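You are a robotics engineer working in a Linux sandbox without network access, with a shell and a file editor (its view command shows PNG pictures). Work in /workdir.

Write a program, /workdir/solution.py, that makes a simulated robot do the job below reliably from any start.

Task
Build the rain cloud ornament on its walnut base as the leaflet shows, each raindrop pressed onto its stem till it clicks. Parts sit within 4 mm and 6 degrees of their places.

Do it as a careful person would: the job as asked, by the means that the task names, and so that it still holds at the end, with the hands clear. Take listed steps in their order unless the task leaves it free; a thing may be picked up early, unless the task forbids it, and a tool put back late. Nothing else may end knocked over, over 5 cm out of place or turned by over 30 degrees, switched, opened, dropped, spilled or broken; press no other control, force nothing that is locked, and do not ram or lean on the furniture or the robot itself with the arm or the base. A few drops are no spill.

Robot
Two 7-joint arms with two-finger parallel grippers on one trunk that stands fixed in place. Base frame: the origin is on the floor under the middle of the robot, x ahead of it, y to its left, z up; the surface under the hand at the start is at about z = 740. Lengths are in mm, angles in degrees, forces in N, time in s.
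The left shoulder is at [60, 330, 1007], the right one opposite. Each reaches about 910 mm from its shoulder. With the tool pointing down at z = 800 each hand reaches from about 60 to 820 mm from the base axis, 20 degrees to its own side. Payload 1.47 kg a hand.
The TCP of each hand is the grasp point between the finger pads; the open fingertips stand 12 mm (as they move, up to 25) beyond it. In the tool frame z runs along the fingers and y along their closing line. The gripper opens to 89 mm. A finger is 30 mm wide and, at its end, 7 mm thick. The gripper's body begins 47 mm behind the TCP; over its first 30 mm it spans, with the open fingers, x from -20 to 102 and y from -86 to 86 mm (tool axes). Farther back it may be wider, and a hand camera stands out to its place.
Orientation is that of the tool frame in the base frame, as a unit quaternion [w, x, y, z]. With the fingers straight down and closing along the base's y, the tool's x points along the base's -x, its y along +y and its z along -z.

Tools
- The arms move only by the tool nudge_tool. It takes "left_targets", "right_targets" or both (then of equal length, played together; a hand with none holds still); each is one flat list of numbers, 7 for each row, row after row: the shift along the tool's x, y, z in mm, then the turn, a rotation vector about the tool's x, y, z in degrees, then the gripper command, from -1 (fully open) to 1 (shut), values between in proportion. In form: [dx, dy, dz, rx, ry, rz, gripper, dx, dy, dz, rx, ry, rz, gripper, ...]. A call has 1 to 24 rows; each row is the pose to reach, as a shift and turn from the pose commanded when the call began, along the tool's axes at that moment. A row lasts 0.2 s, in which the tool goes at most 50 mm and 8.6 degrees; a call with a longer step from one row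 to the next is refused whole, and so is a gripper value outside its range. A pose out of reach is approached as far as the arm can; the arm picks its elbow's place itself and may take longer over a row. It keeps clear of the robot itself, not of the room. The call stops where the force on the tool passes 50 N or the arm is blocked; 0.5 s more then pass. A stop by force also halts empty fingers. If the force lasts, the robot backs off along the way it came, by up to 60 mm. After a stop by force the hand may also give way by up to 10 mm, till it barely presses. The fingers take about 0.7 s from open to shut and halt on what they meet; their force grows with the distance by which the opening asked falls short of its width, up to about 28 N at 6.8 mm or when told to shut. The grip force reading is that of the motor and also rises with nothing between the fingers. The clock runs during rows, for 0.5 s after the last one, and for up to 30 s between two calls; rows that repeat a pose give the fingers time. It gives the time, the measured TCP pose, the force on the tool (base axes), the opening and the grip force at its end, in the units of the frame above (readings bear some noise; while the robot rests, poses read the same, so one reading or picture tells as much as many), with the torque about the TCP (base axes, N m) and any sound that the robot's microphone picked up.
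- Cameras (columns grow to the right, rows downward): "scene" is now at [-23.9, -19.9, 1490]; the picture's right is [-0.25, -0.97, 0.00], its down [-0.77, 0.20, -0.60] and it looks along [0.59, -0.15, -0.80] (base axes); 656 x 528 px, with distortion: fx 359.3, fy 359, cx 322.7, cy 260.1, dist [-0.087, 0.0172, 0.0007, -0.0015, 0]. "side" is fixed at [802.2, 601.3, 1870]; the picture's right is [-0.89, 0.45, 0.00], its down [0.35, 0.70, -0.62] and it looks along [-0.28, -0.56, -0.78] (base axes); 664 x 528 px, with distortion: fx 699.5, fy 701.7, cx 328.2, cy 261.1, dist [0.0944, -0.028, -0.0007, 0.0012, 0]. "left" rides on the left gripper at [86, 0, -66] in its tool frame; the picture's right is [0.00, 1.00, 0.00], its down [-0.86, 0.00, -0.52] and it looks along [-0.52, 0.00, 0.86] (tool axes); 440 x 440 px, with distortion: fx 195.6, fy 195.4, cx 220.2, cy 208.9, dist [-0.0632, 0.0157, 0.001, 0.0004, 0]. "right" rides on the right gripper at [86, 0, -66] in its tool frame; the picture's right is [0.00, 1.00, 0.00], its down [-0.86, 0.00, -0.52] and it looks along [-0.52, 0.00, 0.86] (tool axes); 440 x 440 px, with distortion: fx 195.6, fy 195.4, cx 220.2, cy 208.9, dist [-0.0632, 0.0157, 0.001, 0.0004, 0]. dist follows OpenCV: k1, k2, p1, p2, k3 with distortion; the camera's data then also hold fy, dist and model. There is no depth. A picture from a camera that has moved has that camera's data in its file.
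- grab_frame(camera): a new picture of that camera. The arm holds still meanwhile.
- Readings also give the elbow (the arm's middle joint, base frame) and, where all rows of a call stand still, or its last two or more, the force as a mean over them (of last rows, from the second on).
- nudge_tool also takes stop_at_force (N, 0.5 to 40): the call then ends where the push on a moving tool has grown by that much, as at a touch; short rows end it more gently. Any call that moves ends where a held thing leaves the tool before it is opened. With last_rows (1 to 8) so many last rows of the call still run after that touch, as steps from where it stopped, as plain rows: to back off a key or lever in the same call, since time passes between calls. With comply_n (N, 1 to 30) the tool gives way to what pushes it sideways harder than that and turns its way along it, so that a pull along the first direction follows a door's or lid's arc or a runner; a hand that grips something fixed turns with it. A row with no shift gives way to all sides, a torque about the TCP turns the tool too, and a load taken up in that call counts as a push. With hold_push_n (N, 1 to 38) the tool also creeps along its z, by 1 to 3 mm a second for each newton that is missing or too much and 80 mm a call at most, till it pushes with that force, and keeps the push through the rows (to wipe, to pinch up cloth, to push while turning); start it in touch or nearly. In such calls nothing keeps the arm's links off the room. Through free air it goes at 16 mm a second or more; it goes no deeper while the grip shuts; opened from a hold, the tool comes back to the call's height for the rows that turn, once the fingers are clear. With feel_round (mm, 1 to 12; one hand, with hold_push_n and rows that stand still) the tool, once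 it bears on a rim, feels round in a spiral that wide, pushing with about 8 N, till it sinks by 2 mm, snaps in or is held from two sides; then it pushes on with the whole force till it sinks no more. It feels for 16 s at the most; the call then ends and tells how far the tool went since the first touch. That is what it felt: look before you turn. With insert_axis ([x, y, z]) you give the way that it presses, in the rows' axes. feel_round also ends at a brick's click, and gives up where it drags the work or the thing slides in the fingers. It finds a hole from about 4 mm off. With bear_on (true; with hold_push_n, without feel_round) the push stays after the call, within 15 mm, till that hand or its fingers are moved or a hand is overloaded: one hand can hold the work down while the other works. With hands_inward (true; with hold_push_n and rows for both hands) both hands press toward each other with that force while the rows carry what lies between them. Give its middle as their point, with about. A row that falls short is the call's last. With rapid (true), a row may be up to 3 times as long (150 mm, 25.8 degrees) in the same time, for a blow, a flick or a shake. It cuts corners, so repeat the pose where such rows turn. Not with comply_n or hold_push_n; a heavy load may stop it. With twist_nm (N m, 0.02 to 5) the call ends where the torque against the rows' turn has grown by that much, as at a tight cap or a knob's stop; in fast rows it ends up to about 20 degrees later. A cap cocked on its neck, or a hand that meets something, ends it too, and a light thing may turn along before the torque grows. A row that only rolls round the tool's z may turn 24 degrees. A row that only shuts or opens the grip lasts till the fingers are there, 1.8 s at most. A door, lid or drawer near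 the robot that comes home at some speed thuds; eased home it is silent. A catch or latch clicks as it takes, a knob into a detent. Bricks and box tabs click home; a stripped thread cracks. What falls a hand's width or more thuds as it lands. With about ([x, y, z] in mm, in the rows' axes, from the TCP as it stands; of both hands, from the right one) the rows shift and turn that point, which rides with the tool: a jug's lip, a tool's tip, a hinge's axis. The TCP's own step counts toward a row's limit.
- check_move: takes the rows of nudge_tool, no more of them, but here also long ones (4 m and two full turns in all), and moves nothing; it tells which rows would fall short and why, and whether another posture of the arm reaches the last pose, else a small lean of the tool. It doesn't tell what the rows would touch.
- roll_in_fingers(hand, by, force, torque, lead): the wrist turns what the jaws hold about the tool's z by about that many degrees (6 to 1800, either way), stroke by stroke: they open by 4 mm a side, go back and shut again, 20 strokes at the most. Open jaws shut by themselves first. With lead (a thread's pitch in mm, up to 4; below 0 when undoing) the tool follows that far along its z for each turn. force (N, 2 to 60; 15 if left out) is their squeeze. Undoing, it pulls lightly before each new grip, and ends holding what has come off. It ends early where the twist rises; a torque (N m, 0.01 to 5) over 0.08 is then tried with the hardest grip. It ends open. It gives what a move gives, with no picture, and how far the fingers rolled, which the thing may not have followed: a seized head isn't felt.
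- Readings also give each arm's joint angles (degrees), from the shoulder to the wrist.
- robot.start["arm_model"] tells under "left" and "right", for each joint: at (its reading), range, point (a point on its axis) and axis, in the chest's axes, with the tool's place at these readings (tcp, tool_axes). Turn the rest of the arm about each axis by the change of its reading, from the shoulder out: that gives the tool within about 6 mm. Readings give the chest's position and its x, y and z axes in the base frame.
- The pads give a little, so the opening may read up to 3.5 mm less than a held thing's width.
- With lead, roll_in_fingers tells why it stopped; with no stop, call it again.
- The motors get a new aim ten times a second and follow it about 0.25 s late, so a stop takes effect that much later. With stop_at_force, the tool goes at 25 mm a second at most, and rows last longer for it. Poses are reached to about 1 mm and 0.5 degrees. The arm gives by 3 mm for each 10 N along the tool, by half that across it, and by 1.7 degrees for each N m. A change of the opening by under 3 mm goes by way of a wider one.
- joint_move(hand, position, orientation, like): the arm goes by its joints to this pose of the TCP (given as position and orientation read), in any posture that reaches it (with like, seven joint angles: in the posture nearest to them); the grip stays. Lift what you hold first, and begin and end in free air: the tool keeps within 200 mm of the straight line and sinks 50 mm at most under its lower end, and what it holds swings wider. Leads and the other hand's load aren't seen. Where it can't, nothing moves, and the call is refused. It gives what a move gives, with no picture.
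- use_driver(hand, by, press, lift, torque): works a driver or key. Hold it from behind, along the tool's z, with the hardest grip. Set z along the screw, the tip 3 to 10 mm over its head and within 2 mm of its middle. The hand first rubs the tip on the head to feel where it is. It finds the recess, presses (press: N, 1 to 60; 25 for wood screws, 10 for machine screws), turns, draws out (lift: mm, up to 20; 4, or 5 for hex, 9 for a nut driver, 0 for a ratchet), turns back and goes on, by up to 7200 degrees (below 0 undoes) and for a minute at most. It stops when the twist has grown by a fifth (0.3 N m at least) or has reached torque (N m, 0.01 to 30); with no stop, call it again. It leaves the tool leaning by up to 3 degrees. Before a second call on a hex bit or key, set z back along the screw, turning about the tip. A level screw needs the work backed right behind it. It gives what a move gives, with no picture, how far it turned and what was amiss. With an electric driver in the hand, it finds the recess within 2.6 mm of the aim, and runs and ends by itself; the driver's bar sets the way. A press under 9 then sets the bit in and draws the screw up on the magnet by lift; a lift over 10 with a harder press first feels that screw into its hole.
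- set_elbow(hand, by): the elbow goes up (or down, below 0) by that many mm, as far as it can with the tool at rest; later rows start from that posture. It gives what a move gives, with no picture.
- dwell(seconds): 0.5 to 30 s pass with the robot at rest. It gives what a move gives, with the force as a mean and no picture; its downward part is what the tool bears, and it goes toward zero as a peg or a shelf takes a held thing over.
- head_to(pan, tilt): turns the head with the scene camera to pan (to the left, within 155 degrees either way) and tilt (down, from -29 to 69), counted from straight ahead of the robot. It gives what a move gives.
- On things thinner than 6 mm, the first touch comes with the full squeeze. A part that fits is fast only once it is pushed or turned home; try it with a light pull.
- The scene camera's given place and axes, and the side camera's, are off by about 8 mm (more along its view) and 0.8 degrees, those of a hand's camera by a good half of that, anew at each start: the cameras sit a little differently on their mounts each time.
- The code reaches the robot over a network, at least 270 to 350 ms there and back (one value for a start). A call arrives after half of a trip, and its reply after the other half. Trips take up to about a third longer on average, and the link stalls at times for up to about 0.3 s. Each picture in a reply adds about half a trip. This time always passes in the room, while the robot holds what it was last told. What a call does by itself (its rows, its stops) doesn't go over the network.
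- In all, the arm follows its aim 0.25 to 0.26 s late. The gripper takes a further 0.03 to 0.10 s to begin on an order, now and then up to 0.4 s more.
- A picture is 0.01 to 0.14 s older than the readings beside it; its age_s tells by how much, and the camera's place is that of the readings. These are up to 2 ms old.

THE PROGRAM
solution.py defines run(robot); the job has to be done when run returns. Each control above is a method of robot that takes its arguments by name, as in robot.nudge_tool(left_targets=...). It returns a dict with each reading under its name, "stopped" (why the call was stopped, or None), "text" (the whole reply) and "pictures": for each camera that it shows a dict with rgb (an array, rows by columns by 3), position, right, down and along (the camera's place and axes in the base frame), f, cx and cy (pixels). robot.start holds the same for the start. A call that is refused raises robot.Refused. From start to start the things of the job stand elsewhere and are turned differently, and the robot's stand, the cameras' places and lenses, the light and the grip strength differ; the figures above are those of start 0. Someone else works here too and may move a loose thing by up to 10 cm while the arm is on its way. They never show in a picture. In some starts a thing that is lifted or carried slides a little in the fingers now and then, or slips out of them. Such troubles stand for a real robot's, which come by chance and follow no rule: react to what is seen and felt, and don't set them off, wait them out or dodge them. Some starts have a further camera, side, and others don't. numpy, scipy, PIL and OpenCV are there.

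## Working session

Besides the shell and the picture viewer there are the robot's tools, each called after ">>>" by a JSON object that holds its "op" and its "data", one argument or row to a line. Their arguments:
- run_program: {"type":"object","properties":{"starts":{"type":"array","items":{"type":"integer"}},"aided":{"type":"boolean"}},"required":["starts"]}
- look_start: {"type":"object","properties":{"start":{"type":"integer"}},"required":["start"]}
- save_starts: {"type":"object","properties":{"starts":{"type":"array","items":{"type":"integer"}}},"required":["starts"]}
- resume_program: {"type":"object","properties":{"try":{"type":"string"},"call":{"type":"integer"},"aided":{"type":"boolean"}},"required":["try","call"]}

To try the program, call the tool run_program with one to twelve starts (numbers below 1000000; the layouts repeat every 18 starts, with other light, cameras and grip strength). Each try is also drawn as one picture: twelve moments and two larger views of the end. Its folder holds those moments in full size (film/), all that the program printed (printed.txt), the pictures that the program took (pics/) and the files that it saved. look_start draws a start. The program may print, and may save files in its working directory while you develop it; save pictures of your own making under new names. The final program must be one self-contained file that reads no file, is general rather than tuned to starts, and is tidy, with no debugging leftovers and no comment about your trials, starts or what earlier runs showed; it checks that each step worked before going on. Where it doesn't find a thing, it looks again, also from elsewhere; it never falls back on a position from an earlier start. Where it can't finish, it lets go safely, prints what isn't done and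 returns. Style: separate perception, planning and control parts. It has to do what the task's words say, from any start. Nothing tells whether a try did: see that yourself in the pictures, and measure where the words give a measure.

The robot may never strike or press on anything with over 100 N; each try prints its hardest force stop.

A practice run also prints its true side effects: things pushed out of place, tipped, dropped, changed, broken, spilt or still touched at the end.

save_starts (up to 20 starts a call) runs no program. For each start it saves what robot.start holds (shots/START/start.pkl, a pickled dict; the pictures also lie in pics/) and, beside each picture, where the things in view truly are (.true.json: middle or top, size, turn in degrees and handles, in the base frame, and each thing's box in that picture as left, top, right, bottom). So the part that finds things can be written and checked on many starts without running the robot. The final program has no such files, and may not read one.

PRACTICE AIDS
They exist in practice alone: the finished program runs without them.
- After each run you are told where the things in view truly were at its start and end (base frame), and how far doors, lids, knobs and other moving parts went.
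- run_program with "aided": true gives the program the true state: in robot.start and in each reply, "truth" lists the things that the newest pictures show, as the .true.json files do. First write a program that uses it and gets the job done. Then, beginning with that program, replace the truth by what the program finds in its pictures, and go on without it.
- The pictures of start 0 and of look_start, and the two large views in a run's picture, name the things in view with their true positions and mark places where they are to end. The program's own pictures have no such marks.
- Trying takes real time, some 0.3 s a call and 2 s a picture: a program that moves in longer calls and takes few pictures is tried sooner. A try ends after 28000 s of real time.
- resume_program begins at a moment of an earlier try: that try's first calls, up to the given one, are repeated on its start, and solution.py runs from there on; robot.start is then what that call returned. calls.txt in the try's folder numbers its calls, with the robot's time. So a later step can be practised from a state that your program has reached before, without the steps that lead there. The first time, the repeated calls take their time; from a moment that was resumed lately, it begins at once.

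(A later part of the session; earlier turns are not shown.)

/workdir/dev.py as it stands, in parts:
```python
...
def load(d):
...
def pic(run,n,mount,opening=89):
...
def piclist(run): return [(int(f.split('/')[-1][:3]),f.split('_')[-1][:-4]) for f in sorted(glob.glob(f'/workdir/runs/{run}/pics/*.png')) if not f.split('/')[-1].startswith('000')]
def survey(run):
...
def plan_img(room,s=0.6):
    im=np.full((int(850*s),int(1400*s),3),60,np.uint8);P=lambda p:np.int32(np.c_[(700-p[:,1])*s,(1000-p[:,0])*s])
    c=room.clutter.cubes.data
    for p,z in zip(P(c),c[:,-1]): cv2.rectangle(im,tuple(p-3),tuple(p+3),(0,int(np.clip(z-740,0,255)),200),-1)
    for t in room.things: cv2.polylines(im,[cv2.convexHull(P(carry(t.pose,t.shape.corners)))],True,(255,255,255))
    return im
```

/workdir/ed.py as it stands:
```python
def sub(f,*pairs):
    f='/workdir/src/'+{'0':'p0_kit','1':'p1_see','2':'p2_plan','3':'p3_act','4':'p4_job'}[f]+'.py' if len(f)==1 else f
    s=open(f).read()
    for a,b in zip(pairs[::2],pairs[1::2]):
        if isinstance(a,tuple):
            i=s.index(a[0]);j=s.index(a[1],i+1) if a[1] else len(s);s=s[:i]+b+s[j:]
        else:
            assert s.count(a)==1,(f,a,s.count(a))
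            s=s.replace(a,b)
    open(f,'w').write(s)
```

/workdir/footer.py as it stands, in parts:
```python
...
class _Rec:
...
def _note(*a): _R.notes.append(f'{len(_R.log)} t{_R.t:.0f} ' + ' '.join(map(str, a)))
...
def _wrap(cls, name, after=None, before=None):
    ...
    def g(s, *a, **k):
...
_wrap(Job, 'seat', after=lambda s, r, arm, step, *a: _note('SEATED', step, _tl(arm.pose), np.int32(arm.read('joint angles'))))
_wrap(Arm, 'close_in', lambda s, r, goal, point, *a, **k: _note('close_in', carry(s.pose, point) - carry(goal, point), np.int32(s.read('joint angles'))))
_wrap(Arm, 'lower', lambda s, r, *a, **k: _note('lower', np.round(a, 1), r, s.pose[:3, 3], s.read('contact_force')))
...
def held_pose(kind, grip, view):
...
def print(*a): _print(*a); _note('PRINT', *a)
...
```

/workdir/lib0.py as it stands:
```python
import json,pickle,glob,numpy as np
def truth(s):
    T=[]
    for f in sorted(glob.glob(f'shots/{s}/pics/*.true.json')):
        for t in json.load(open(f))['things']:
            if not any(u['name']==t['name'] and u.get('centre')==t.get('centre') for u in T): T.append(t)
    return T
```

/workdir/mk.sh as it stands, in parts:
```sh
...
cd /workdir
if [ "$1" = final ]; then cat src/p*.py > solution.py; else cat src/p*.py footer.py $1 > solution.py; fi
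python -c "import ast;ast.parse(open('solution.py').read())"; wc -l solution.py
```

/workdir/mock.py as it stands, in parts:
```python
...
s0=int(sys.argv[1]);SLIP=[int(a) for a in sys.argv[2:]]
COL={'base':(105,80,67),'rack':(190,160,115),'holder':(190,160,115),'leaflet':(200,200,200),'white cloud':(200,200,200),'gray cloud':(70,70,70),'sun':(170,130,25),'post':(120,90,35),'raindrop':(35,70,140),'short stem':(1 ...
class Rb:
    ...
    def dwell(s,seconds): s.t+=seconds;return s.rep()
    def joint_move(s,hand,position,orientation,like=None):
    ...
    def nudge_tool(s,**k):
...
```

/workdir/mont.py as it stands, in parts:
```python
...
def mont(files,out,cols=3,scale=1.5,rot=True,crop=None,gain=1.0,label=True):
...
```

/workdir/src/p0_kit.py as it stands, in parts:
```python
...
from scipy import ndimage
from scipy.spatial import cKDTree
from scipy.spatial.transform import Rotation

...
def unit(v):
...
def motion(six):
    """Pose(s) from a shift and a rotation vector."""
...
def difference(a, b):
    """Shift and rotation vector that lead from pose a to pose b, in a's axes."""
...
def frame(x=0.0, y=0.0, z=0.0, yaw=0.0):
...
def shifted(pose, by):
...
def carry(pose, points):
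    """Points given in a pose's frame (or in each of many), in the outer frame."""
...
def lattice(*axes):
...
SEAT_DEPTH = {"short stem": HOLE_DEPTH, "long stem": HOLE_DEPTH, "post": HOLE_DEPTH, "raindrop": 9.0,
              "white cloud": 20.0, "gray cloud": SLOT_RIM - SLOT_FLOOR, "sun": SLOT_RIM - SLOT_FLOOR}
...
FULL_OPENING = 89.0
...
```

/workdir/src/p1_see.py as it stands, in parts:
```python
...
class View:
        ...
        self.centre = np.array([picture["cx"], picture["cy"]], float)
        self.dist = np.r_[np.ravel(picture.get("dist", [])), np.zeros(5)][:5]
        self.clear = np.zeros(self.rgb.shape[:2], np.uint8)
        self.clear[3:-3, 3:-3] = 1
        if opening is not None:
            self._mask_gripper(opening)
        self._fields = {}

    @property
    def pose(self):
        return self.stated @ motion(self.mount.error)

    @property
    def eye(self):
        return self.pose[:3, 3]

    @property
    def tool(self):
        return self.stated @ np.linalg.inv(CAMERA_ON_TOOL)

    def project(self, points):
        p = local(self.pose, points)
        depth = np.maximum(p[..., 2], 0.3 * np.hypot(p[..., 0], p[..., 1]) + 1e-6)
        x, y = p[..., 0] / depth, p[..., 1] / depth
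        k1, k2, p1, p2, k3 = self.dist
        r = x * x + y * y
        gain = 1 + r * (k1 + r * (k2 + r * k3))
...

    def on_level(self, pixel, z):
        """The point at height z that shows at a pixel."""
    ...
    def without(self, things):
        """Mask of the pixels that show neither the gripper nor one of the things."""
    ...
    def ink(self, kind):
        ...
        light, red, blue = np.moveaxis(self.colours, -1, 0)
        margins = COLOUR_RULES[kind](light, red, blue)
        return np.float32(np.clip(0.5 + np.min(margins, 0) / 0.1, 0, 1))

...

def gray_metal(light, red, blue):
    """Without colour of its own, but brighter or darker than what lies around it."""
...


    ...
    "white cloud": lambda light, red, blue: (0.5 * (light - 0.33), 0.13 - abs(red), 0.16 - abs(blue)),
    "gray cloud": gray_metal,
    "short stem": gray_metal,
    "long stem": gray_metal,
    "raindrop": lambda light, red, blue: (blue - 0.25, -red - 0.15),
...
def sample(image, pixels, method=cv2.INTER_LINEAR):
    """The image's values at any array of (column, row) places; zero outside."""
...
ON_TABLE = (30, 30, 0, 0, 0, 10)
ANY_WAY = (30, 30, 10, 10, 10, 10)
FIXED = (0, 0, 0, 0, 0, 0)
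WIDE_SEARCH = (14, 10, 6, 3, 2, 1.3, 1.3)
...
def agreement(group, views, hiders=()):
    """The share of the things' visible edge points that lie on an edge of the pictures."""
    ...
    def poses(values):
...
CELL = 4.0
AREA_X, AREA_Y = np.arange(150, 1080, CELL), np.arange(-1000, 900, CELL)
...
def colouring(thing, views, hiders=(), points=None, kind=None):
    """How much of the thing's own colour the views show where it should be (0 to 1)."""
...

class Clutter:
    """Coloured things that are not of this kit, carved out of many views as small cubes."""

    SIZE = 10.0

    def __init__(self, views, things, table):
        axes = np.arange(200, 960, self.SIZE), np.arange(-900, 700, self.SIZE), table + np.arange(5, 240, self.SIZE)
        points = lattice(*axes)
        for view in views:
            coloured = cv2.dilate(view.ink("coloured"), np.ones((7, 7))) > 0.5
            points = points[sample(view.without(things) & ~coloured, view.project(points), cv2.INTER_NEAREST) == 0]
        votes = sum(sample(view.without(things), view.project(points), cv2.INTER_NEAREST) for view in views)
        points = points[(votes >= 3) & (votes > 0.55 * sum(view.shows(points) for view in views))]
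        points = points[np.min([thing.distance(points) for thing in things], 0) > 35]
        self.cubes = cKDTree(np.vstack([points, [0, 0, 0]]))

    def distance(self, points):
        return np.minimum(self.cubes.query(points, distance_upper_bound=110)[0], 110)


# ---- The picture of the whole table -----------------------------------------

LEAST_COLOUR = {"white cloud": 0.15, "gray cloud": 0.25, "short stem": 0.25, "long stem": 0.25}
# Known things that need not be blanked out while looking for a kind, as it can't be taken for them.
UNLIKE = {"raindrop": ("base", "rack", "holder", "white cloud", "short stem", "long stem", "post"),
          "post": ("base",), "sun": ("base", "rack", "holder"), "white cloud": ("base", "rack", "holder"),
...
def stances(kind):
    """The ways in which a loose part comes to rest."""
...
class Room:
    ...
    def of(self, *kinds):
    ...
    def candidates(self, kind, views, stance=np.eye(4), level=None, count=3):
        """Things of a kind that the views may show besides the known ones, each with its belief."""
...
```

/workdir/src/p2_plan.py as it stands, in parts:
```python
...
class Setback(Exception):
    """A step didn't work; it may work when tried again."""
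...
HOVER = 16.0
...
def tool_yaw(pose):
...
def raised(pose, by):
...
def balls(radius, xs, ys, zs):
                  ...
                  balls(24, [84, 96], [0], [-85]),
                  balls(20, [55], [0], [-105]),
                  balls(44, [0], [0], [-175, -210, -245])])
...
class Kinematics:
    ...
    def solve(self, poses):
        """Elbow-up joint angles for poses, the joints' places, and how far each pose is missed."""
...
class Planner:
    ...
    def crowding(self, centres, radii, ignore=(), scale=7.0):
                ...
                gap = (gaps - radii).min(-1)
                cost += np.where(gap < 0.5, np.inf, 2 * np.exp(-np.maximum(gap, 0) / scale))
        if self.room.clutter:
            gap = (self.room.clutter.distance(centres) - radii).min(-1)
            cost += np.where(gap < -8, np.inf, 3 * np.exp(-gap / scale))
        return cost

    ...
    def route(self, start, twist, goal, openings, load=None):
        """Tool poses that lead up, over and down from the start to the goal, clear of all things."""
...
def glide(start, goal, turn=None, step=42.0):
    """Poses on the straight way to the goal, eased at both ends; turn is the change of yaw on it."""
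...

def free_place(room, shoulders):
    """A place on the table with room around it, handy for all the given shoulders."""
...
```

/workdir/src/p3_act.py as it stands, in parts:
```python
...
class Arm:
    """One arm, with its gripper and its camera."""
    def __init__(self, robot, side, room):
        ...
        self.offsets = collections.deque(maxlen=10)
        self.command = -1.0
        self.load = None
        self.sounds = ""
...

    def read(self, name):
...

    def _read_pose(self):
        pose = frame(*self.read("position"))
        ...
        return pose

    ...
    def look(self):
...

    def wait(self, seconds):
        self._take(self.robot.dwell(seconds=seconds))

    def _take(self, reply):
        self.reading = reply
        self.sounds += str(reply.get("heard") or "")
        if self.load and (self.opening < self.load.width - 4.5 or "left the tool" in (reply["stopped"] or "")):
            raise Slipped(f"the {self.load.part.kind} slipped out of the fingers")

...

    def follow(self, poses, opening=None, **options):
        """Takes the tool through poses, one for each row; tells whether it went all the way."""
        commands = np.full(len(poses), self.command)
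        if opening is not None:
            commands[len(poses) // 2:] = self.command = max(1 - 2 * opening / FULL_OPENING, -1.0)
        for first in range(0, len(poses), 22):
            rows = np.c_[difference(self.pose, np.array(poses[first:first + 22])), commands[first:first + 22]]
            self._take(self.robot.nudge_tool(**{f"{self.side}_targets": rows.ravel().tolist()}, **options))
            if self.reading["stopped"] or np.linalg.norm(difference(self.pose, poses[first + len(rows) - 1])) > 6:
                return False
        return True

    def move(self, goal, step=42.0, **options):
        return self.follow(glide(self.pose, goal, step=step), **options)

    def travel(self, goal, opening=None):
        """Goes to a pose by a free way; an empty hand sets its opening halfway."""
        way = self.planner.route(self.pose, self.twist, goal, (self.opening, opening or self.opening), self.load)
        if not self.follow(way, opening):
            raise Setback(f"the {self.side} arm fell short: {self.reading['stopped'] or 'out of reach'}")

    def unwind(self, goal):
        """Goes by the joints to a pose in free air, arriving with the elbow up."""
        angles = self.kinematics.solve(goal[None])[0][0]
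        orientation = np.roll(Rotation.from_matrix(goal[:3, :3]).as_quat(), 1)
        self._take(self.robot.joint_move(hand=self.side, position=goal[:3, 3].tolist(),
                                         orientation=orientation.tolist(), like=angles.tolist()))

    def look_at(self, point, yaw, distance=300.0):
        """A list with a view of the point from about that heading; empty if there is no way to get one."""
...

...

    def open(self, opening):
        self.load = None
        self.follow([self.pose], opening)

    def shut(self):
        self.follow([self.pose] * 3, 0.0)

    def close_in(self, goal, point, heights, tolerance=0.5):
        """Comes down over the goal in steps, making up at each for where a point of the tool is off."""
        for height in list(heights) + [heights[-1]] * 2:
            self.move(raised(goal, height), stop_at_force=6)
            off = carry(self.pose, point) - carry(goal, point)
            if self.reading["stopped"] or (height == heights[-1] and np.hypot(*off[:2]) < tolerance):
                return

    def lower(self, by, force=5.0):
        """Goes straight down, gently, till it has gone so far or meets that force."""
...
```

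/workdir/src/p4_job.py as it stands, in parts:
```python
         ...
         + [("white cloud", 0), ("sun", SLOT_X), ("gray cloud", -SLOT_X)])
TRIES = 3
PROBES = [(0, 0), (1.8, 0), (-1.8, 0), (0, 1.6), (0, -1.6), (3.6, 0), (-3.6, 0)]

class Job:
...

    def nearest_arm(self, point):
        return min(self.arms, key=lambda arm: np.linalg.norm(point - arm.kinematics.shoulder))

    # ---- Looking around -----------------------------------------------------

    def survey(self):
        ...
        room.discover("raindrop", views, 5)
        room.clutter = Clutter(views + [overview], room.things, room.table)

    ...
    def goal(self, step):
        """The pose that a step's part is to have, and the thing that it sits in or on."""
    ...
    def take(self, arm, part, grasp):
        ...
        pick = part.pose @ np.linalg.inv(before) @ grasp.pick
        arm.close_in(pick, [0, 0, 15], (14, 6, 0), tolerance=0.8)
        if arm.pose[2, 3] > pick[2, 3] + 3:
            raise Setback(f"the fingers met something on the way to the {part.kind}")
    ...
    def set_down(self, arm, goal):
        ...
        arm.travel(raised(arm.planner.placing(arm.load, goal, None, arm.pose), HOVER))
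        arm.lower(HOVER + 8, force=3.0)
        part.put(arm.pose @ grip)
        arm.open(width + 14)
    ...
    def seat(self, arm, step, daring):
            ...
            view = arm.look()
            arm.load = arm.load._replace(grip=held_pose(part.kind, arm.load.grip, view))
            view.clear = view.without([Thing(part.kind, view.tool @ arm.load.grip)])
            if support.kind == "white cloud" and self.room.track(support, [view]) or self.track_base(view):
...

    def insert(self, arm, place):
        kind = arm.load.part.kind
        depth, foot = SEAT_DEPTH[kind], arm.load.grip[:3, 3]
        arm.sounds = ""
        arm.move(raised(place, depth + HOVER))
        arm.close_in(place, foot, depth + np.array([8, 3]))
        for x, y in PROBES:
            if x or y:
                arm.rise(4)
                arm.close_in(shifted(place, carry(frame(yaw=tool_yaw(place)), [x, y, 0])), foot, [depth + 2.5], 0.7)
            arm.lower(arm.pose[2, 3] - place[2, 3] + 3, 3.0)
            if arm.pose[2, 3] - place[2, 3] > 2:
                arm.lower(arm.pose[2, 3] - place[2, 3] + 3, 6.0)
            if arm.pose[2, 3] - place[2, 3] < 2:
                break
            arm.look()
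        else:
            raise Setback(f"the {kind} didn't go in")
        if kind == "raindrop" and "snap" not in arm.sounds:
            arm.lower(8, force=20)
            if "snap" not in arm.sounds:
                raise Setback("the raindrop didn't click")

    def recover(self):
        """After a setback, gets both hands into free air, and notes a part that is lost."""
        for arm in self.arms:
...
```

View /workdir/pics/m.png

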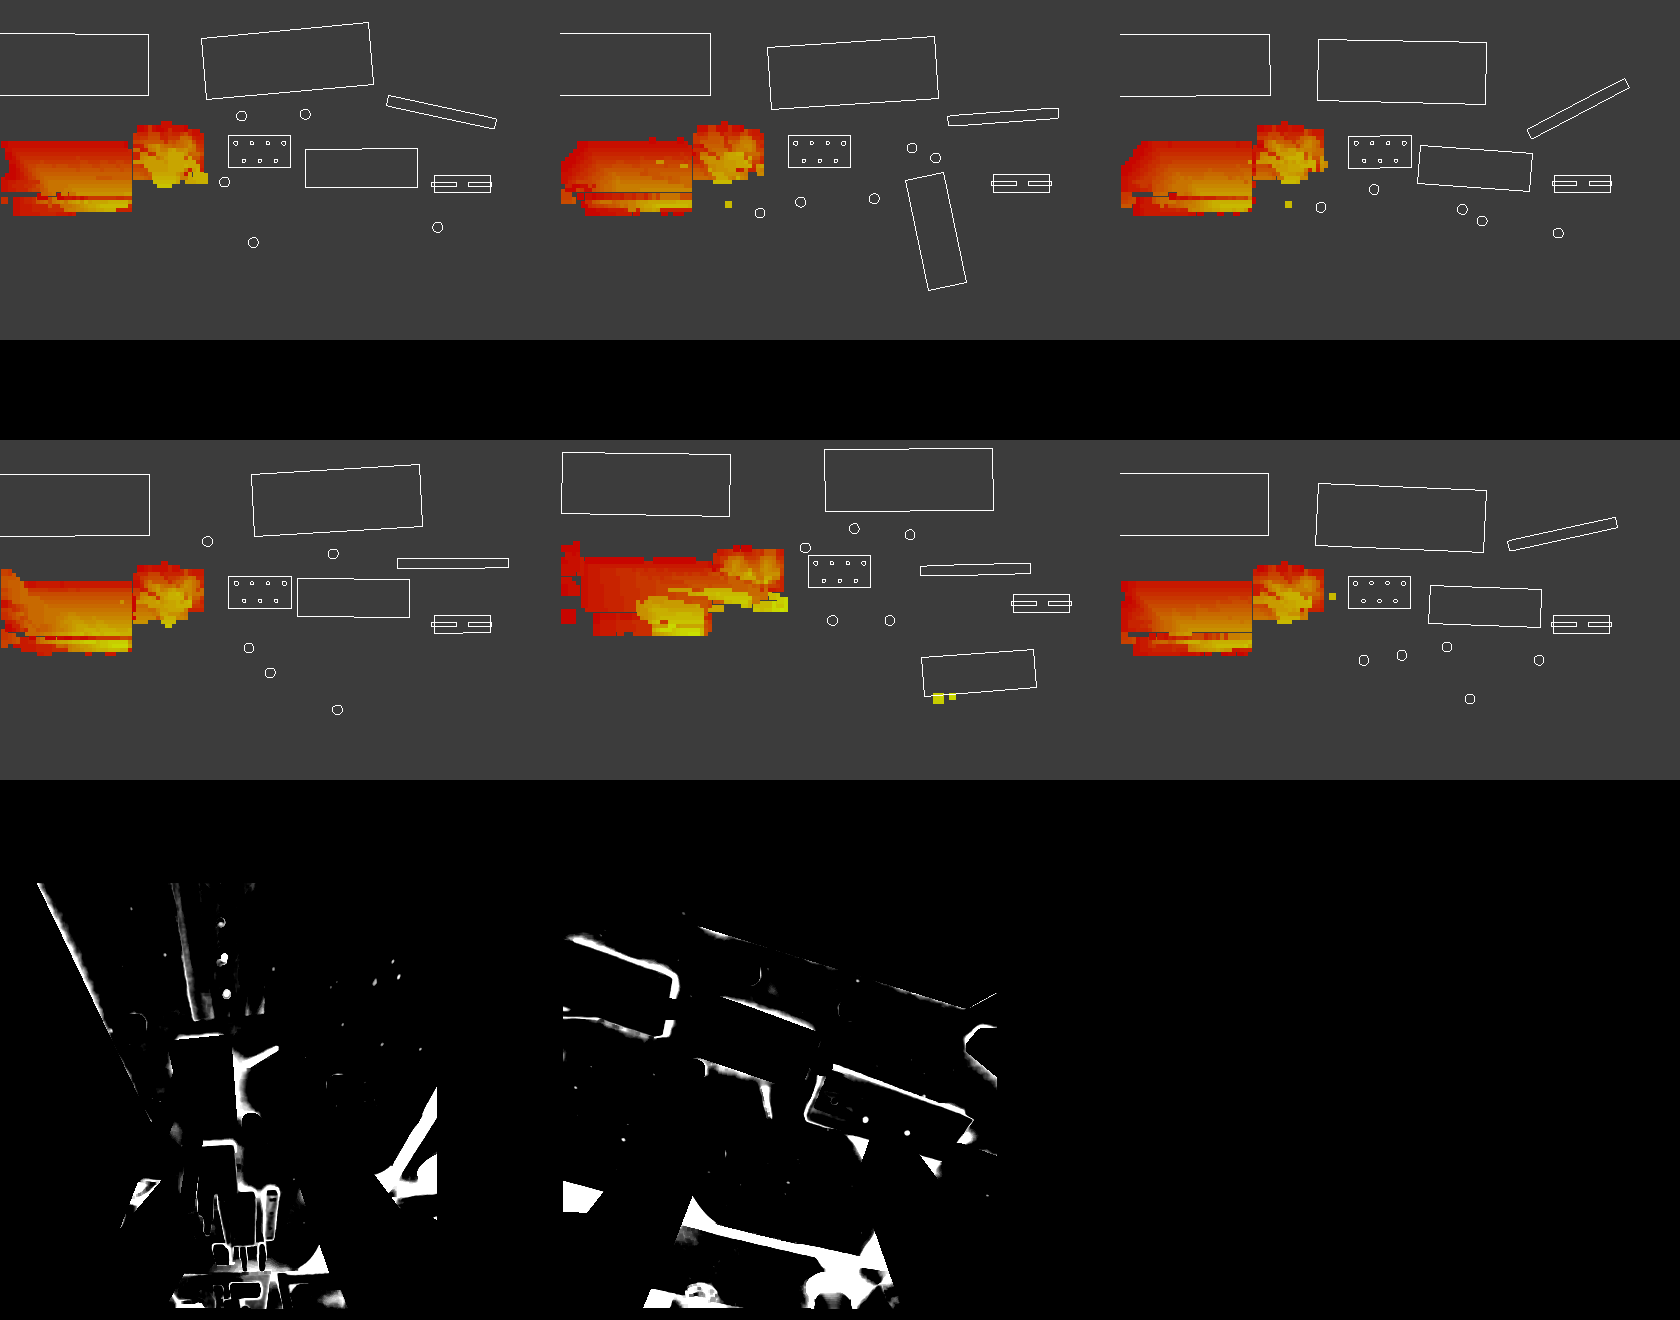

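```bash
cd /workdir
cat > e1.py <<'EOF'
from ed import sub
sub('0',"from scipy.spatial import cKDTree\n","")
sub('1',('class Clutter:','# ---- The picture of the whole'),'''class Clutter:
    """Where coloured things stand that are not of this kit. Thin tops hardly show, so all count as tall."""

    HEIGHT = 215.0

    def __init__(self, views, things, table):
        points = lattice(AREA_X, AREA_Y, [table + 5])
        seen = coloured = 0
        for view in views:
            shown = sample(view.without(things), view.project(points), cv2.INTER_NEAREST)
            coloured = coloured + shown * sample(view.ink("coloured"), view.project(points))
            seen = seen + shown
        taken = (seen >= 2) & (coloured > 0.85 * seen) & (np.min([t.distance(points) for t in things], 0) > 15)
        taken = (taken & (points[:, 0] > 220)).reshape(len(AREA_X), len(AREA_Y))
        free = ~ndimage.binary_opening(taken, np.ones((4, 4)))
        self.gaps = np.float32(ndimage.distance_transform_edt(free, CELL) - ndimage.distance_transform_edt(~free, CELL))
        self.top = table + self.HEIGHT

    def distance(self, points):
        cells = (points[..., 1::-1] - [AREA_Y[0], AREA_X[0]]) / CELL
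        gap = sample(self.gaps, np.clip(cells, 0, [len(AREA_Y) - 1, len(AREA_X) - 1]))
        return np.maximum(gap + 5, points[..., 2] - self.top)


''',
('def gray_metal(','COLOUR_RULES'),'''def dull_gray(light, red, blue):
    """Without colour of its own, but brighter or darker than what lies around it."""
    around = cv2.medianBlur(np.uint8(np.clip(128 + 80 * light, 0, 255)), 61) / 80 - 1.6
    contrast = cv2.morphologyEx(np.float32(abs(light - around)), cv2.MORPH_CLOSE, np.ones((3, 3)))
    return contrast - 0.13, 0.17 - abs(red), 0.22 - abs(blue)


def polished_steel(light, red, blue):
    """A narrow gleam without colour of its own."""
    gleam = cv2.morphologyEx(np.float32(light), cv2.MORPH_TOPHAT, cv2.getStructuringElement(cv2.MORPH_ELLIPSE, (9, 9)))
    return cv2.dilate(gleam, np.ones((3, 3))) - 0.15, 0.2 - abs(red), 0.25 - abs(blue)


''',
'"gray cloud": gray_metal','"gray cloud": dull_gray','"short stem": gray_metal','"short stem": polished_steel','"long stem": gray_metal','"long stem": polished_steel',
"ANY_WAY = (30, 30, 10, 10, 10, 10)\n","")
sub('2',"balls(20, [55], [0], [-105]),","balls(20, [38, 60], [0], [-72, -105]),",
'''            cost += np.where(gap < -8, np.inf, 3 * np.exp(-gap / scale))''','''            cost += np.where(gap < 0.5, np.inf, 2 * np.exp(-np.maximum(gap, 0) / scale))''',
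'def free_place(','''class SeatSearch:
    """Where to try for a seat, as offsets along the pads and across them; each miss rules out a patch."""

    STEPS = np.arange(-7, 7.1, 0.5)

    def __init__(self):
        self.offsets = lattice(self.STEPS, self.STEPS)
        self.chance = (1 + ((self.offsets / [1.6, 0.9]) ** 2).sum(1)) ** -2.0

    def missed(self, offset):
        self.chance *= 1 - 0.85 * np.exp(-(np.linalg.norm(self.offsets - offset, axis=1) / 1.1) ** 4)

    def best(self):
        return self.offsets[ndimage.gaussian_filter(self.chance.reshape(len(self.STEPS), -1), 1.8).argmax()]


def free_place(''')
sub('3','''        self.command = -1.0
''','''        self.commanded = self._read_pose()
        self.grip_command = -1.0
''',
('    @property\n    def pose(self):','    def _read_pose'),'''    @property
    def pose(self):
        """Where the tool is. It comes to rest up to a few mm from its aim, to any side."""
        return self._as_pictured(self._read_pose())

    @property
    def aim(self):
        return self._as_pictured(self.commanded)

    def _as_pictured(self, pose):
        """A pose in the measure of the readings, in that of the camera's pictures."""
        return frame(*pose[:3, 3]) @ motion(np.mean(self.offsets or [np.zeros(6)], 0)) @ shifted(pose, -pose[:3, 3])

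''',
('    def follow(self','    def travel('),'''    def follow(self, poses, opening=None, **options):
        """Takes the tool through poses, one for each row; tells whether it went all the way."""
        grips = np.full(len(poses), self.grip_command)
        if opening is not None:
            grips[len(poses) // 2:] = self.grip_command = max(1 - 2 * opening / FULL_OPENING, -1.0)
        return all(self._nudge(np.array(poses[first:first + 22]), grips[first:first + 22], options)
                   for first in range(0, len(poses), 22))

    def _nudge(self, poses, grips, options):
        rows = difference(self.aim, poses)
        self.reading = self.robot.nudge_tool(**{f"{self.side}_targets": np.c_[rows, grips].ravel().tolist()}, **options)
        stopped, way = self.reading["stopped"], rows[-1]
        gone = difference(self.commanded, self._read_pose())
        if stopped:
            way = way * (gone[:3] @ way[:3]) / (way[:3] @ way[:3] + 1e-9) if "row's line" in stopped else gone
        astray = np.linalg.norm(difference(motion(way), motion(gone))) > 7
        self.commanded = self.commanded @ motion(gone if astray else way)
        self.commanded = self.commanded @ motion(0.08 * difference(self.commanded, self._read_pose()))
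        self._heed()
        return not (stopped or astray)

    def move(self, goal, step=42.0, **options):
        return self.follow(glide(self.aim, goal, step=step), **options)

''',
('    def wait(self','        if self.load and ('),'''    def wait(self, seconds):
        self.reading = self.robot.dwell(seconds=seconds)
        self._heed()

    def _heed(self):
        self.sounds += str(self.reading.get("heard") or "")
''','(reply["stopped"] or "")','(self.reading["stopped"] or "")',
'self.planner.route(self.pose,','self.planner.route(self.aim,',
('        self._take(self.robot.joint_move','    def look_at'),'''        self.reading = self.robot.joint_move(hand=self.side, position=goal[:3, 3].tolist(),
                                             orientation=orientation.tolist(), like=angles.tolist())
        self.commanded = self._read_pose() if self.reading["stopped"] else goal

''',
('    def open(self',None),'''    def open(self, opening):
        self.load = None
        self.follow([self.aim], opening)

    def shut(self):
        self.follow([self.aim] * 3, 0.0)

    def feel_to(self, goal, force):
        """Goes slowly toward a pose below till it meets that force; tells how far above it the tool stays."""
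        self.move(goal, step=3.0, stop_at_force=force)
        return self.pose[2, 3] - goal[2, 3]

    def rise(self, by, step=20.0):
        return self.move(raised(self.aim, by), step=step)
''')
sub('4',"PROBES = [(0, 0), (1.8, 0), (-1.8, 0), (0, 1.6), (0, -1.6), (3.6, 0), (-3.6, 0)]","PECKS = 14",
'''        arm.close_in(pick, [0, 0, 15], (14, 6, 0), tolerance=0.8)
        if arm.pose[2, 3] > pick[2, 3] + 3:''','''        if not arm.move(raised(pick, 6), stop_at_force=5) or arm.feel_to(pick, 4) > 3:''',
"        arm.lower(HOVER + 8, force=3.0)\n","        arm.feel_to(raised(arm.aim, -HOVER - 8), 3)\n",
"            arm.load = arm.load._replace(grip=held_pose(part.kind, arm.load.grip, view))\n","            held_pose(part.kind, arm.load.grip, view)\n",
('    def insert(self','    def recover'),'''    def insert(self, arm, place):
        """Lowers the held part again and again around its seat till it sinks in, and pushes it home."""
        kind, foot = arm.load.part.kind, arm.load.grip[:3, 3]
        axes = frame(yaw=tool_yaw(place))[:3, :2]
        search, rim = SeatSearch(), SEAT_DEPTH[kind]
        arm.sounds = ""
        arm.move(raised(place, rim + HOVER))
        for _ in range(PECKS):
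            home = shifted(place, axes @ search.best())
            arm.move(raised(home, rim + 3), stop_at_force=5)
            for force in (3, 12):
                left = arm.feel_to(raised(home, -force / 2), force) - force / 2
                if not 1 < left < rim - 2 and (left > 1 or kind != "raindrop") or "snap" in arm.sounds:
                    break
            if left < rim - 6 or "snap" in arm.sounds:
                break
            search.missed((carry(arm.pose, foot) - carry(place, foot)) @ axes)
            rim = max(rim, left)
            arm.look()
        else:
            raise Setback(f"the {kind} didn't go in")
        if kind == "raindrop" and "snap" not in arm.sounds:
            raise Setback("the raindrop didn't click")

''',
"TRIES = 3","TRIES = 4",
"Clutter(views + [overview]","Clutter(views + [overview]",
('    def nearest_arm','    # ---- Looking around'),'''    def nearest_arm(self, point):
        """The arm for a place; the builder, unless the other is much nearer."""
        return min(self.arms, key=lambda arm: np.linalg.norm(point - arm.kinematics.shoulder) - 80 * (arm is self.builder))

''')
sub('footer.py',("_wrap(Arm, 'close_in'","def _tb"),'''_wrap(Arm, 'feel_to', lambda s, r, goal, f: _note('feel', f, s.pose[:3, 3] - goal[:3, 3], s.read('contact_force'), 'stop' * bool(s.reading['stopped'])))
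_wrap(SeatSearch, 'missed', lambda s, r, o: _note('MISS', o))
''')
EOF
python e1.py && cat > t9.py <<'EOF'
from dev import *
ims=[]
for s in (13,0,8,7,10,11):
    room,M,views,ov=survey(f'009_start{s}');ims.append(plan_img(room,.4))
    if s==13:
        V=[pic('009_start13',n,M['left']) for n in (114,117)]
        for t in room.of('short stem'): room.things.remove(t)
        for b,t in room.candidates('short stem',V,stances('short stem')[0],count=4): print(round(b,2),t.middle,agreement([t],V,room.things),colouring(t,V,room.things))
        ink=[np.uint8(255*v.ink('short stem')*v.without([t for t in room.things if t.kind!='base']))[:340,:,None].repeat(3,2) for v in V]
mont(ims+ink,'pics/m.png',3,0.8,rot=False)
EOF
python - <<'EOF'
from ed import sub
sub('dev.py',"c=room.clutter.cubes.data","c=lattice(AREA_X,AREA_Y,[745]);c=c[room.clutter.distance(c)<0.5]","tuple(p-3),tuple(p+3)","tuple(p-1),tuple(p+1)")
EOF
python t9.py; cat t6.py; cat mock.py | head -70
```

```text
0.17 [529.14   3.21 744.36] 0.8333333333333334 0.0
0.35 [698.73 441.41 744.36] 0.44166666666666665 0.5603619
0.59 [641.55 394.21 744.36] 0.7333333333333333 0.61780685
0.72 [635.21 644.42 744.36] 0.9 0.66783977
from dev import *
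for s in eval(sys.argv[1]):
    S=pickle.load(open(f'shots/{s}/start.pkl','rb'))
    class Rb: start=S;Refused=KeyError
    J=Job(Rb);V,M=load(f'007_start{s}');R=J.room;R.things=start_truth(s);J.base=R.of('base')[0]
    R.things+=spot('leaflet',[v for v in V if v.tag in('survey','scene')],740,count=2)
    for t in R.things:
        if t.kind in BASE_HOLES: t.put(t.pose,R.of('rack')[0])
        if t.kind in('sun','gray cloud'): t.put(t.pose,R.of('holder')[0])
    a=J.builder;P=a.planner;now=a.rest_pose;t0=time.time();out=[]
    tl=lambda p:f'{wrap(tool_yaw(p)):.0f}/{np.degrees(np.arcsin(p[2,0])):.0f}'
    for st in STEPS:
        goal,sup=J.goal(st)
        o=[(p,P.grasp(p,goal,sup,now)) for p in J.loose(st[0])];p,g=min(o,key=lambda o:o[1].cost if o[1] else 99)
        if not g or g.cost>3:
            h=J.helper.planner.grasp(p,frame(400,0,740),None,now);out.append(f'{st[0][:2]} HELP {g and round(g.cost,1)} {h and round(h.cost,1)}')
        else:
          try:
            w1=P.route(now,a.kinematics.twist(now),raised(g.pick,g.rise+10),(g.opening,)*2);L=Load(p,g.grip,g.width)
            pl=P.placing(L,goal,sup,g.pick);now=raised(g.pick,g.rise);w2=P.route(now,a.kinematics.twist(now),raised(pl,SEAT_DEPTH[st[0]]+HOVER),(g.width,)*2,L);now=raised(pl,45)
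            out.append(f'{st[0][:2]} {g.cost:.1f} {tl(g.pick)}>{tl(pl)} {len(w1)},{len(w2)}')
          except Setback as e: out.append(f'{st[0][:2]} {e}')
        p.put(goal,sup);J.built[st]=p
    print(s,f'{time.time()-t0:.0f}s',*out,sep='|')
"""Crude kinematic stand-in with a flat renderer, to catch crashes. usage: mock.py start [slip_at_carry ...]"""
import sys,pickle,numpy as np,cv2
src=open('/workdir/solution.py').read();exec(src)
from lib0 import truth
s0=int(sys.argv[1]);SLIP=[int(a) for a in sys.argv[2:]]
COL={'base':(105,80,67),'rack':(190,160,115),'holder':(190,160,115),'leaflet':(200,200,200),'white cloud':(200,200,200),'gray cloud':(70,70,70),'sun':(170,130,25),'post':(120,90,35),'raindrop':(35,70,140),'short stem':(175,175,175),'long stem':(175,175,175)}
class Rb:
    replay=True
    class Refused(Exception): pass
    def __init__(s):
        s.start=pickle.load(open(f'shots/{s0}/start.pkl','rb'));s.t=0;s.P={};s.w={};s.held={};s.n=0
        for h in('left','right'): s.P[h]=shifted(tool_pose(180),s.start[h+'_position']);s.w[h]=89.;s.held[h]=None
        T=[Thing(_NAME.get(t['name'],t['name']),frame(*t['centre'][:2],t['foot_top_z'][0],t['yaw'])) for t in truth(s0)]
        P=[t for t in T if t.kind=='post'];u=[t for t in T if t.kind=='sun'][0]
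        s.T=T+[Thing('rack',frame(P[0].pose[0,3]-22,(P[0].pose[1,3]+P[1].pose[1,3])/2,740,-90)),Thing('holder',frame(u.pose[0,3],u.pose[1,3]+45,740,-90)),Thing('leaflet',frame(830,-100,740,-90)),Thing('leaflet',frame(810,500,740,-90))]
        s.K={h:Kinematics(s.start['arm_model'][h],frame(0,0,1007)) for h in s.P}
    def rep(s,stop=None,**k):
        r=dict(stopped=stop,time_s=s.t,**k)
        for h,P in s.P.items(): r.update({h+'_position':P[:3,3].tolist(),h+'_orientation':np.roll(Rotation.from_matrix(P[:3,:3]).as_quat(),1).tolist(),h+'_gripper_width':s.w[h],h+'_grip_force':0,h+'_contact_force':[0,0,0],h+'_mean force':[0,0,0],h+'_joint angles':[0,0,0,0,0,0,-s.K[h].sense*s.K[h].twist(P)],h+'_elbow':[0,0,0]})
        return r
    def dwell(s,seconds): s.t+=seconds;return s.rep()
    def joint_move(s,hand,position,orientation,like=None):
        s.P[hand]=frame(*position);s.P[hand][:3,:3]=Rotation.from_quat(np.roll(orientation,-1)).as_matrix();s.t+=3;return s.rep()
    def head_to(s,**k): return s.rep()
    def check_move(s,**k): return {}
    def nudge_tool(s,**k):
        h='left' if 'left_targets' in k else 'right';rows=np.reshape(k[h+'_targets'],(-1,7));P0=s.P[h];s.t+=.8
        assert len(rows)<=24 and abs(rows[:,6]).max()<=1
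        for r in rows:
            P=P0@motion(r[:6]);d=difference(s.P[h],P);assert np.linalg.norm(d[:3])<=50 and np.linalg.norm(d[3:])<=8.6,d
            down=P[2,3]<s.P[h][2,3]-.1;s.P[h]=P;s.t+=.2;w=(1-r[6])*44.5
            if s.held[h]:
                t,g=s.held[h];t.pose=P@g
                if w>s.w[h]+1: s.held[h]=None;s.w[h]=w
                elif s.n in SLIP and len(rows)>9 and (r==rows[len(rows)//2]).all():
                    SLIP.remove(s.n);s.held[h]=None;s.w[h]=0.
                    while True:
                        t.pose=frame(*(t.middle[:2]*.5+[220,-80]+np.random.normal(0,60,2)),740,np.random.uniform(0,360))@stances(t.kind)[int(t.kind in('raindrop','white cloud'))]
                        if all(u is t or u.distance(carry(t.pose,t.shape.core)).min()>15 for u in s.T): break
                    return s.rep('the held thing left the tool',heard='thud')
                elif down and 'stop_at_force' in k:
                    z=carry(t.pose,t.shape.corners)[:,2].min();fl=740
                    for u in s.T:
                        q=local(u.pose,t.pose[:3,3])
                        if u is t or abs(q[1])>4 or abs(q[0])>(4 if u.shape.round else 115): continue
                        fl=max(fl,{'base':903 if t.kind=='white cloud' else 748,'short stem':799,'long stem':839,'white cloud':969,'rack':745,'holder':746}.get(u.kind,0))
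                    if z<fl: s.P[h]=raised(P,fl-z);t.pose=s.P[h]@g;return s.rep('the force on the tool changed by as much as was asked',**({'heard':'snap'} if fl in(799,839) else {}))
            else:
                w0=s.w[h];s.w[h]=w
                if w<1:
                    for t in s.T:
                        pts=carry(P,lattice(np.arange(-15,16,2),np.arange(-w0/2,w0/2+.1,.5),np.arange(0,25,2)))
                        if t.kind in LENGTH and (m:=t.shape.contains(local(t.pose,pts))).any():
                            y=local(P,pts[m])[:,1];s.w[h]=np.ptp(y)+.3;s.held[h]=(t,frame(y=-(y.min()+y.max())/2)@np.linalg.inv(P)@t.pose);s.n+=1
        return s.rep()
    def grab_frame(s,camera):
        C=s.P[camera]@CAMERA_ON_TOOL if camera in s.P else frame(-24,-20,1490,-15)@pitch(138)@frame(yaw=-90);H,Wd=s.start['pictures'][camera]['rgb'].shape[:2];p=dict(s.start['pictures'][camera],position=C[:3,3],right=C[:3,0],down=C[:3,1],along=C[:3,2]);v=View(p,Mount());im=np.full((3*H,3*Wd,3),120,np.uint8);F=[]
        def face(t,pts,c,key=0):
            W=carry(t.pose,pts)
            if unit(local(C,W))[:,2].min()>.3: F.append((key if t.kind in('base','rack','holder','leaflet') else 5000-np.linalg.norm(W.mean(0)-C[:3,3]),v.project(W),c,t.shape.round))
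        for t in s.T:
            sh=t.shape;c=np.array(COL[t.kind],float)
            if sh.round: face(t,sh.corners,c);continue
            e=local(t.pose@sh.stance,C[:3,3]);o=sh.outline if len(sh.outline)>4 else np.vstack([np.linspace(a,b,12,endpoint=False) for a,b in zip(sh.outline,np.roll(sh.outline,-1,0))])
            for a,b in zip(o,np.roll(o,-1,0)):
                if (e[0]-a[0])*(b[1]-a[1])-(e[1]-a[1])*(b[0]-a[0])>0: face(t,carry(sh.stance,[[*a,-sh.half],[*b,-sh.half],[*b,sh.half],[*a,sh.half]]),c*(.75 if len(sh.outline)==4 else 1.15))
                if abs(e[2])>sh.half: z=np.sign(e[2])*sh.half;face(t,carry(sh.stance,[[*a,z],[*b,z],[*o.mean(0),z]]),c,1)
            if t.kind=='base':
                for r,_ in sh.openings: face(t,r,c*.1,2)
                if e[1]<-48: face(t,np.array([[-40,-48,6],[40,-48,6],[40,-48,20],[-40,-48,20]]),np.array(COL['post'],float),2)
```

View /workdir/pics/m.png

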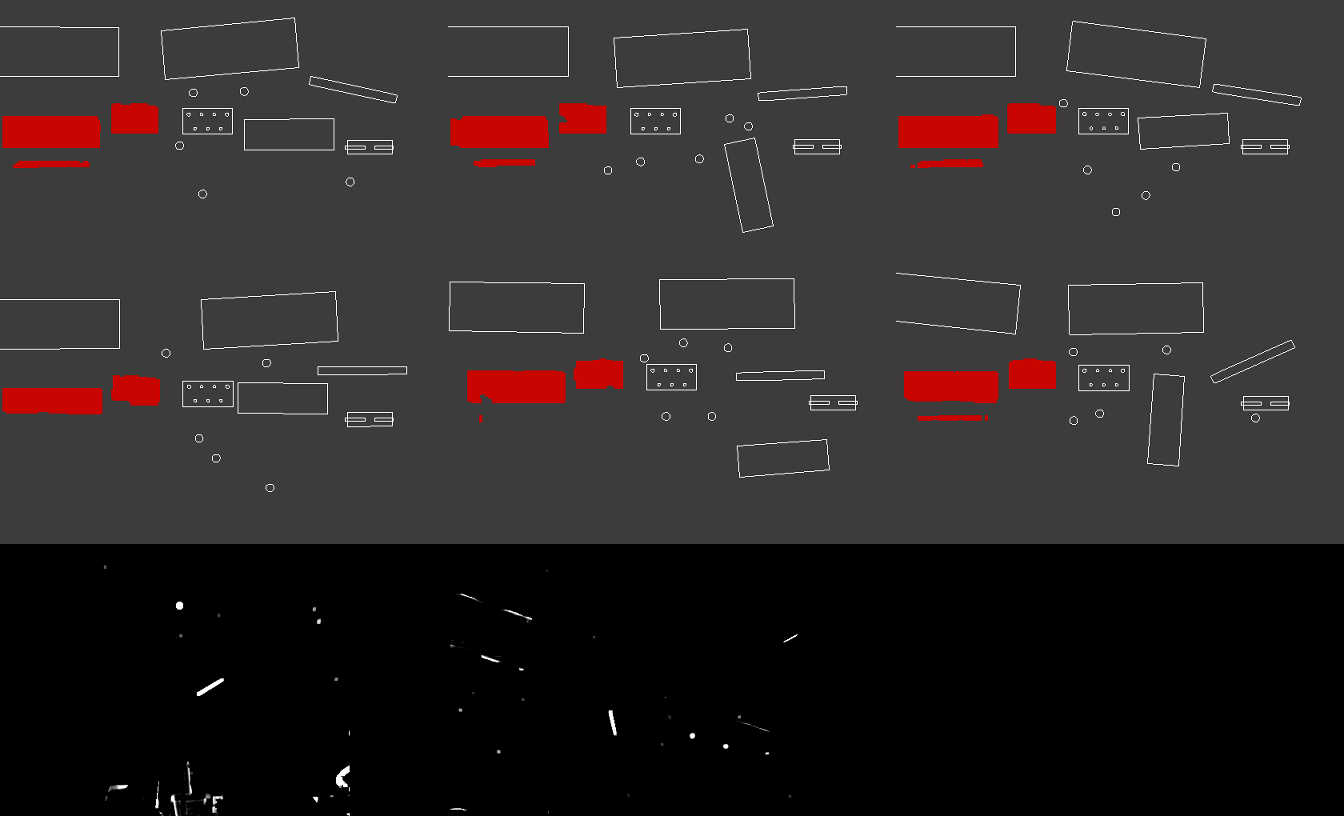

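```bash
cd /workdir && python - <<'EOF'
from ed import sub
sub('1','coloured > 0.85 * seen','coloured > 0.78 * seen')
sub('t6.py',("    J=Job(Rb);","    a=J.builder"),"""    J=Job(Rb);R=J.room;R.__dict__.update(survey(sorted(d for d in glob.glob(f'runs/*_start{s}') if len(piclist(d[5:]))>14)[-1][5:])[0].__dict__);J.base=R.of('base')[0]
""","out.append(f'{st[0][:2]} {g.cost:.1f} {tl(g.pick)}>{tl(pl)} {len(w1)},{len(w2)}')","out.append(f'{st[0][:2]} {g.cost:.1f}'+(f' {tl(g.pick)}>{tl(pl)} h{np.linalg.inv(g.grip)[2,3]:.0f}' if g.cost>2 or st[0]=='post' else ''))")
sub('mock.py',"'the force on the tool changed by as much as was asked'","\"the force on the tool changed by as much as was asked; row's line\"")
EOF
(python t6.py 0,1,2,3,6,7 & python t6.py 8,10,11,13,14,15; wait)
```

```text
0|13s|sh there is no free way for the hand|sh there is no free way for the hand|sh there is no free way for the hand|lo there is no free way for the hand|lo there is no free way for the hand|ra 0.7|ra 0.6|ra 0.8|ra 0.6|ra 0.7|po there is no free way for the hand|po there is no free way for the hand|wh there is no free way for the hand|su there is no free way for the hand|gr there is no free way for the hand
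1|14s|sh there is no free way for the hand|sh there is no free way for the hand|sh there is no free way for the hand|lo there is no free way for the hand|lo there is no free way for the hand|ra 0.7|ra 0.6|ra 0.8|ra 0.8|ra 1.2|po there is no free way for the hand|po there is no free way for the hand|wh there is no free way for the hand|su there is no free way for the hand|gr there is no free way for the hand
2|14s|sh there is no free way for the hand|sh there is no free way for the hand|sh there is no free way for the hand|lo there is no free way for the hand|lo there is no free way for the hand|ra 0.7|ra 0.7|ra 0.6|ra 0.7|ra 0.9|po there is no free way for the hand|po there is no free way for the hand|wh there is no free way for the hand|su there is no free way for the hand|gr there is no free way for the hand
3|12s|sh there is no free way for the hand|sh there is no free way for the hand|sh there is no free way for the hand|lo there is no free way for the hand|lo there is no free way for the hand|ra 0.7|ra 0.6|ra 0.7|ra 0.6|ra 0.6|po there is no free way for the hand|po there is no free way for the hand|wh there is no free way for the hand|su there is no free way for the hand|gr there is no free way for the hand
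6|13s|sh there is no free way for the hand|sh there is no free way for the hand|sh there is no free way for the hand|lo there is no free way for the hand|lo there is no free way for the hand|ra 0.7|ra 0.6|ra 0.6|ra 0.6|ra 0.8|po there is no free way for the hand|po there is no free way for the hand|wh there is no free way for the hand|su there is no free way for the hand|gr there is no free way for the hand
7|13s|sh there is no free way for the hand|sh there is no free way for the hand|sh there is no free way for the hand|lo there is no free way for the hand|lo there is no free way for the hand|ra 0.7|ra 0.7|ra 0.7|ra 0.8|ra HELP None 1.2|po there is no free way for the hand|po there is no free way for the hand|wh there is no free way for the hand|su there is no free way for the hand|gr there is no free way for the hand
8|13s|sh there is no free way for the hand|sh there is no free way for the hand|sh there is no free way for the hand|lo there is no free way for the hand|lo there is no free way for the hand|ra 0.6|ra 0.6|ra 0.6|ra 0.6|ra HELP None 3.2|po there is no free way for the hand|po there is no free way for the hand|wh there is no free way for the hand|su there is no free way for the hand|gr there is no free way for the hand
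10|13s|sh there is no free way for the hand|sh there is no free way for the hand|sh there is no free way for the hand|lo there is no free way for the hand|lo there is no free way for the hand|ra 0.7|ra 0.7|ra 0.9|ra 2.1 62/30>94/30 h30|ra HELP None 6.8|po there is no free way for the hand|po there is no free way for the hand|wh there is no free way for the hand|su there is no free way for the hand|gr there is no free way for the hand
11|14s|sh there is no free way for the hand|sh there is no free way for the hand|sh there is no free way for the hand|lo there is no free way for the hand|lo there is no free way for the hand|ra 0.7|ra 0.6|ra 0.8|ra 1.2|ra HELP None None|po there is no free way for the hand|po there is no free way for the hand|wh there is no free way for the hand|su there is no free way for the hand|gr there is no free way for the hand
13|13s|sh there is no free way for the hand|sh there is no free way for the hand|sh there is no free way for the hand|lo there is no free way for the hand|lo there is no free way for the hand|ra 0.7|ra 0.6|ra 0.8|ra 0.8|ra 2.2 92/45>90/45 h30|po there is no free way for the hand|po there is no free way for the hand|wh there is no free way for the hand|su there is no free way for the hand|gr there is no free way for the hand
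14|13s|sh there is no free way for the hand|sh there is no free way for the hand|sh there is no free way for the hand|lo there is no free way for the hand|lo there is no free way for the hand|ra 0.6|ra 0.6|ra 0.6|ra 0.6|ra 0.6|po there is no free way for the hand|po there is no free way for the hand|wh there is no free way for the hand|su there is no free way for the hand|gr there is no free way for the hand
15|13s|sh there is no free way for the hand|sh there is no free way for the hand|sh there is no free way for the hand|lo there is no free way for the hand|lo there is no free way for the hand|ra 0.6|ra 0.6|ra 0.6|ra 0.6|ra 0.8|po there is no free way for the hand|po there is no free way for the hand|wh there is no free way for the hand|su there is no free way for the hand|gr there is no free way for the hand
```

```bash
cd /workdir && cat > t9.py <<'EOF'
from dev import *
room,M,views,ov=survey('009_start13')
def tri(obs):
    A=np.zeros((3,3));b=np.zeros(3)
    for n,p in obs:
        v=pic('009_start13',n,M['left']);d=unit(v.on_level(np.array(p)/1.2,740)-v.eye);Q=np.eye(3)-np.outer(d,d);A+=Q;b+=Q@v.eye
    return np.linalg.solve(A,b)
top=tri([(119,(1276-1056,324)),(121,(208,868-528)),(124,(777-528,940-528))]);foot=tri([(119,(1294-1056,204)),(121,(232,770-528)),(124,(783-528,789-528))])
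top2=tri([(119,(1184-1056,240)),(124,(741-528,960-528))]);blk=tri([(119,(1338-1056,243)),(121,(202,770-528))])
print(top,foot,top2,blk,room.of('rack')[0].middle)
rk=room.of('rack')[0].middle
for s in (13,0,1,2,3,6,7,8,10,11,14,15):
    room,M,views,ov=survey(f'009_start{s}');d=room.of('rack')[0].middle-rk;d[1]=0;out=[]
    for vs in (views+[ov],views):
        points = lattice(np.arange(200, 960, 10), np.arange(-900, 700, 10), 740 + np.arange(5, 240, 10));points=points[room.clutter.distance(points*[1,1,0])<5]
        for view in vs:
            coloured = cv2.dilate(view.ink("coloured"), np.ones((7, 7))) > 0.5
            points = points[sample(view.without(room.things) & ~coloured, view.project(points), cv2.INTER_NEAREST) == 0]
        out+=[np.linalg.norm(points-(t+d),axis=1).min().round() for t in (top,top2,blk)]+[len(points)]
    print(s,np.array(out))
EOF
python t9.py
```

```text
[599.3  235.42 913.06] [599.25 235.95 767.28] [599.39 315.47 913.54] [647.28 235.75 853.62] [620.1   50.58 755.36]
13 [   6.    5.    5. 6708.    5.    5.    5. 8297.]
0 [   5.    5.    5. 6424.    5.    5.    5. 7674.]
1 [   5.   17.    9. 6368.    5.   17.    9. 7739.]
2 [   5.    5.    5. 7207.    5.    5.    5. 8440.]
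3 [   6.    5.    5. 6825.    5.    5.    5. 8019.]
6 [   5.    5.    5. 7126.    5.    5.    5. 8602.]
7 [   5.    5.    5. 7022.    5.    5.    5. 7836.]
8 [  10.    5.    5. 6867.   10.    5.    5. 8071.]
10 [  12.   31.    9. 6051.   12.   31.    9. 6319.]
11 [  14.    5.    6. 7257.    8.    5.    6. 8788.]
14 [   5.   16.    9. 7279.    5.   16.    9. 8289.]
15 [   5.    5.    5. 6619.    5.    5.    5. 8006.]
```

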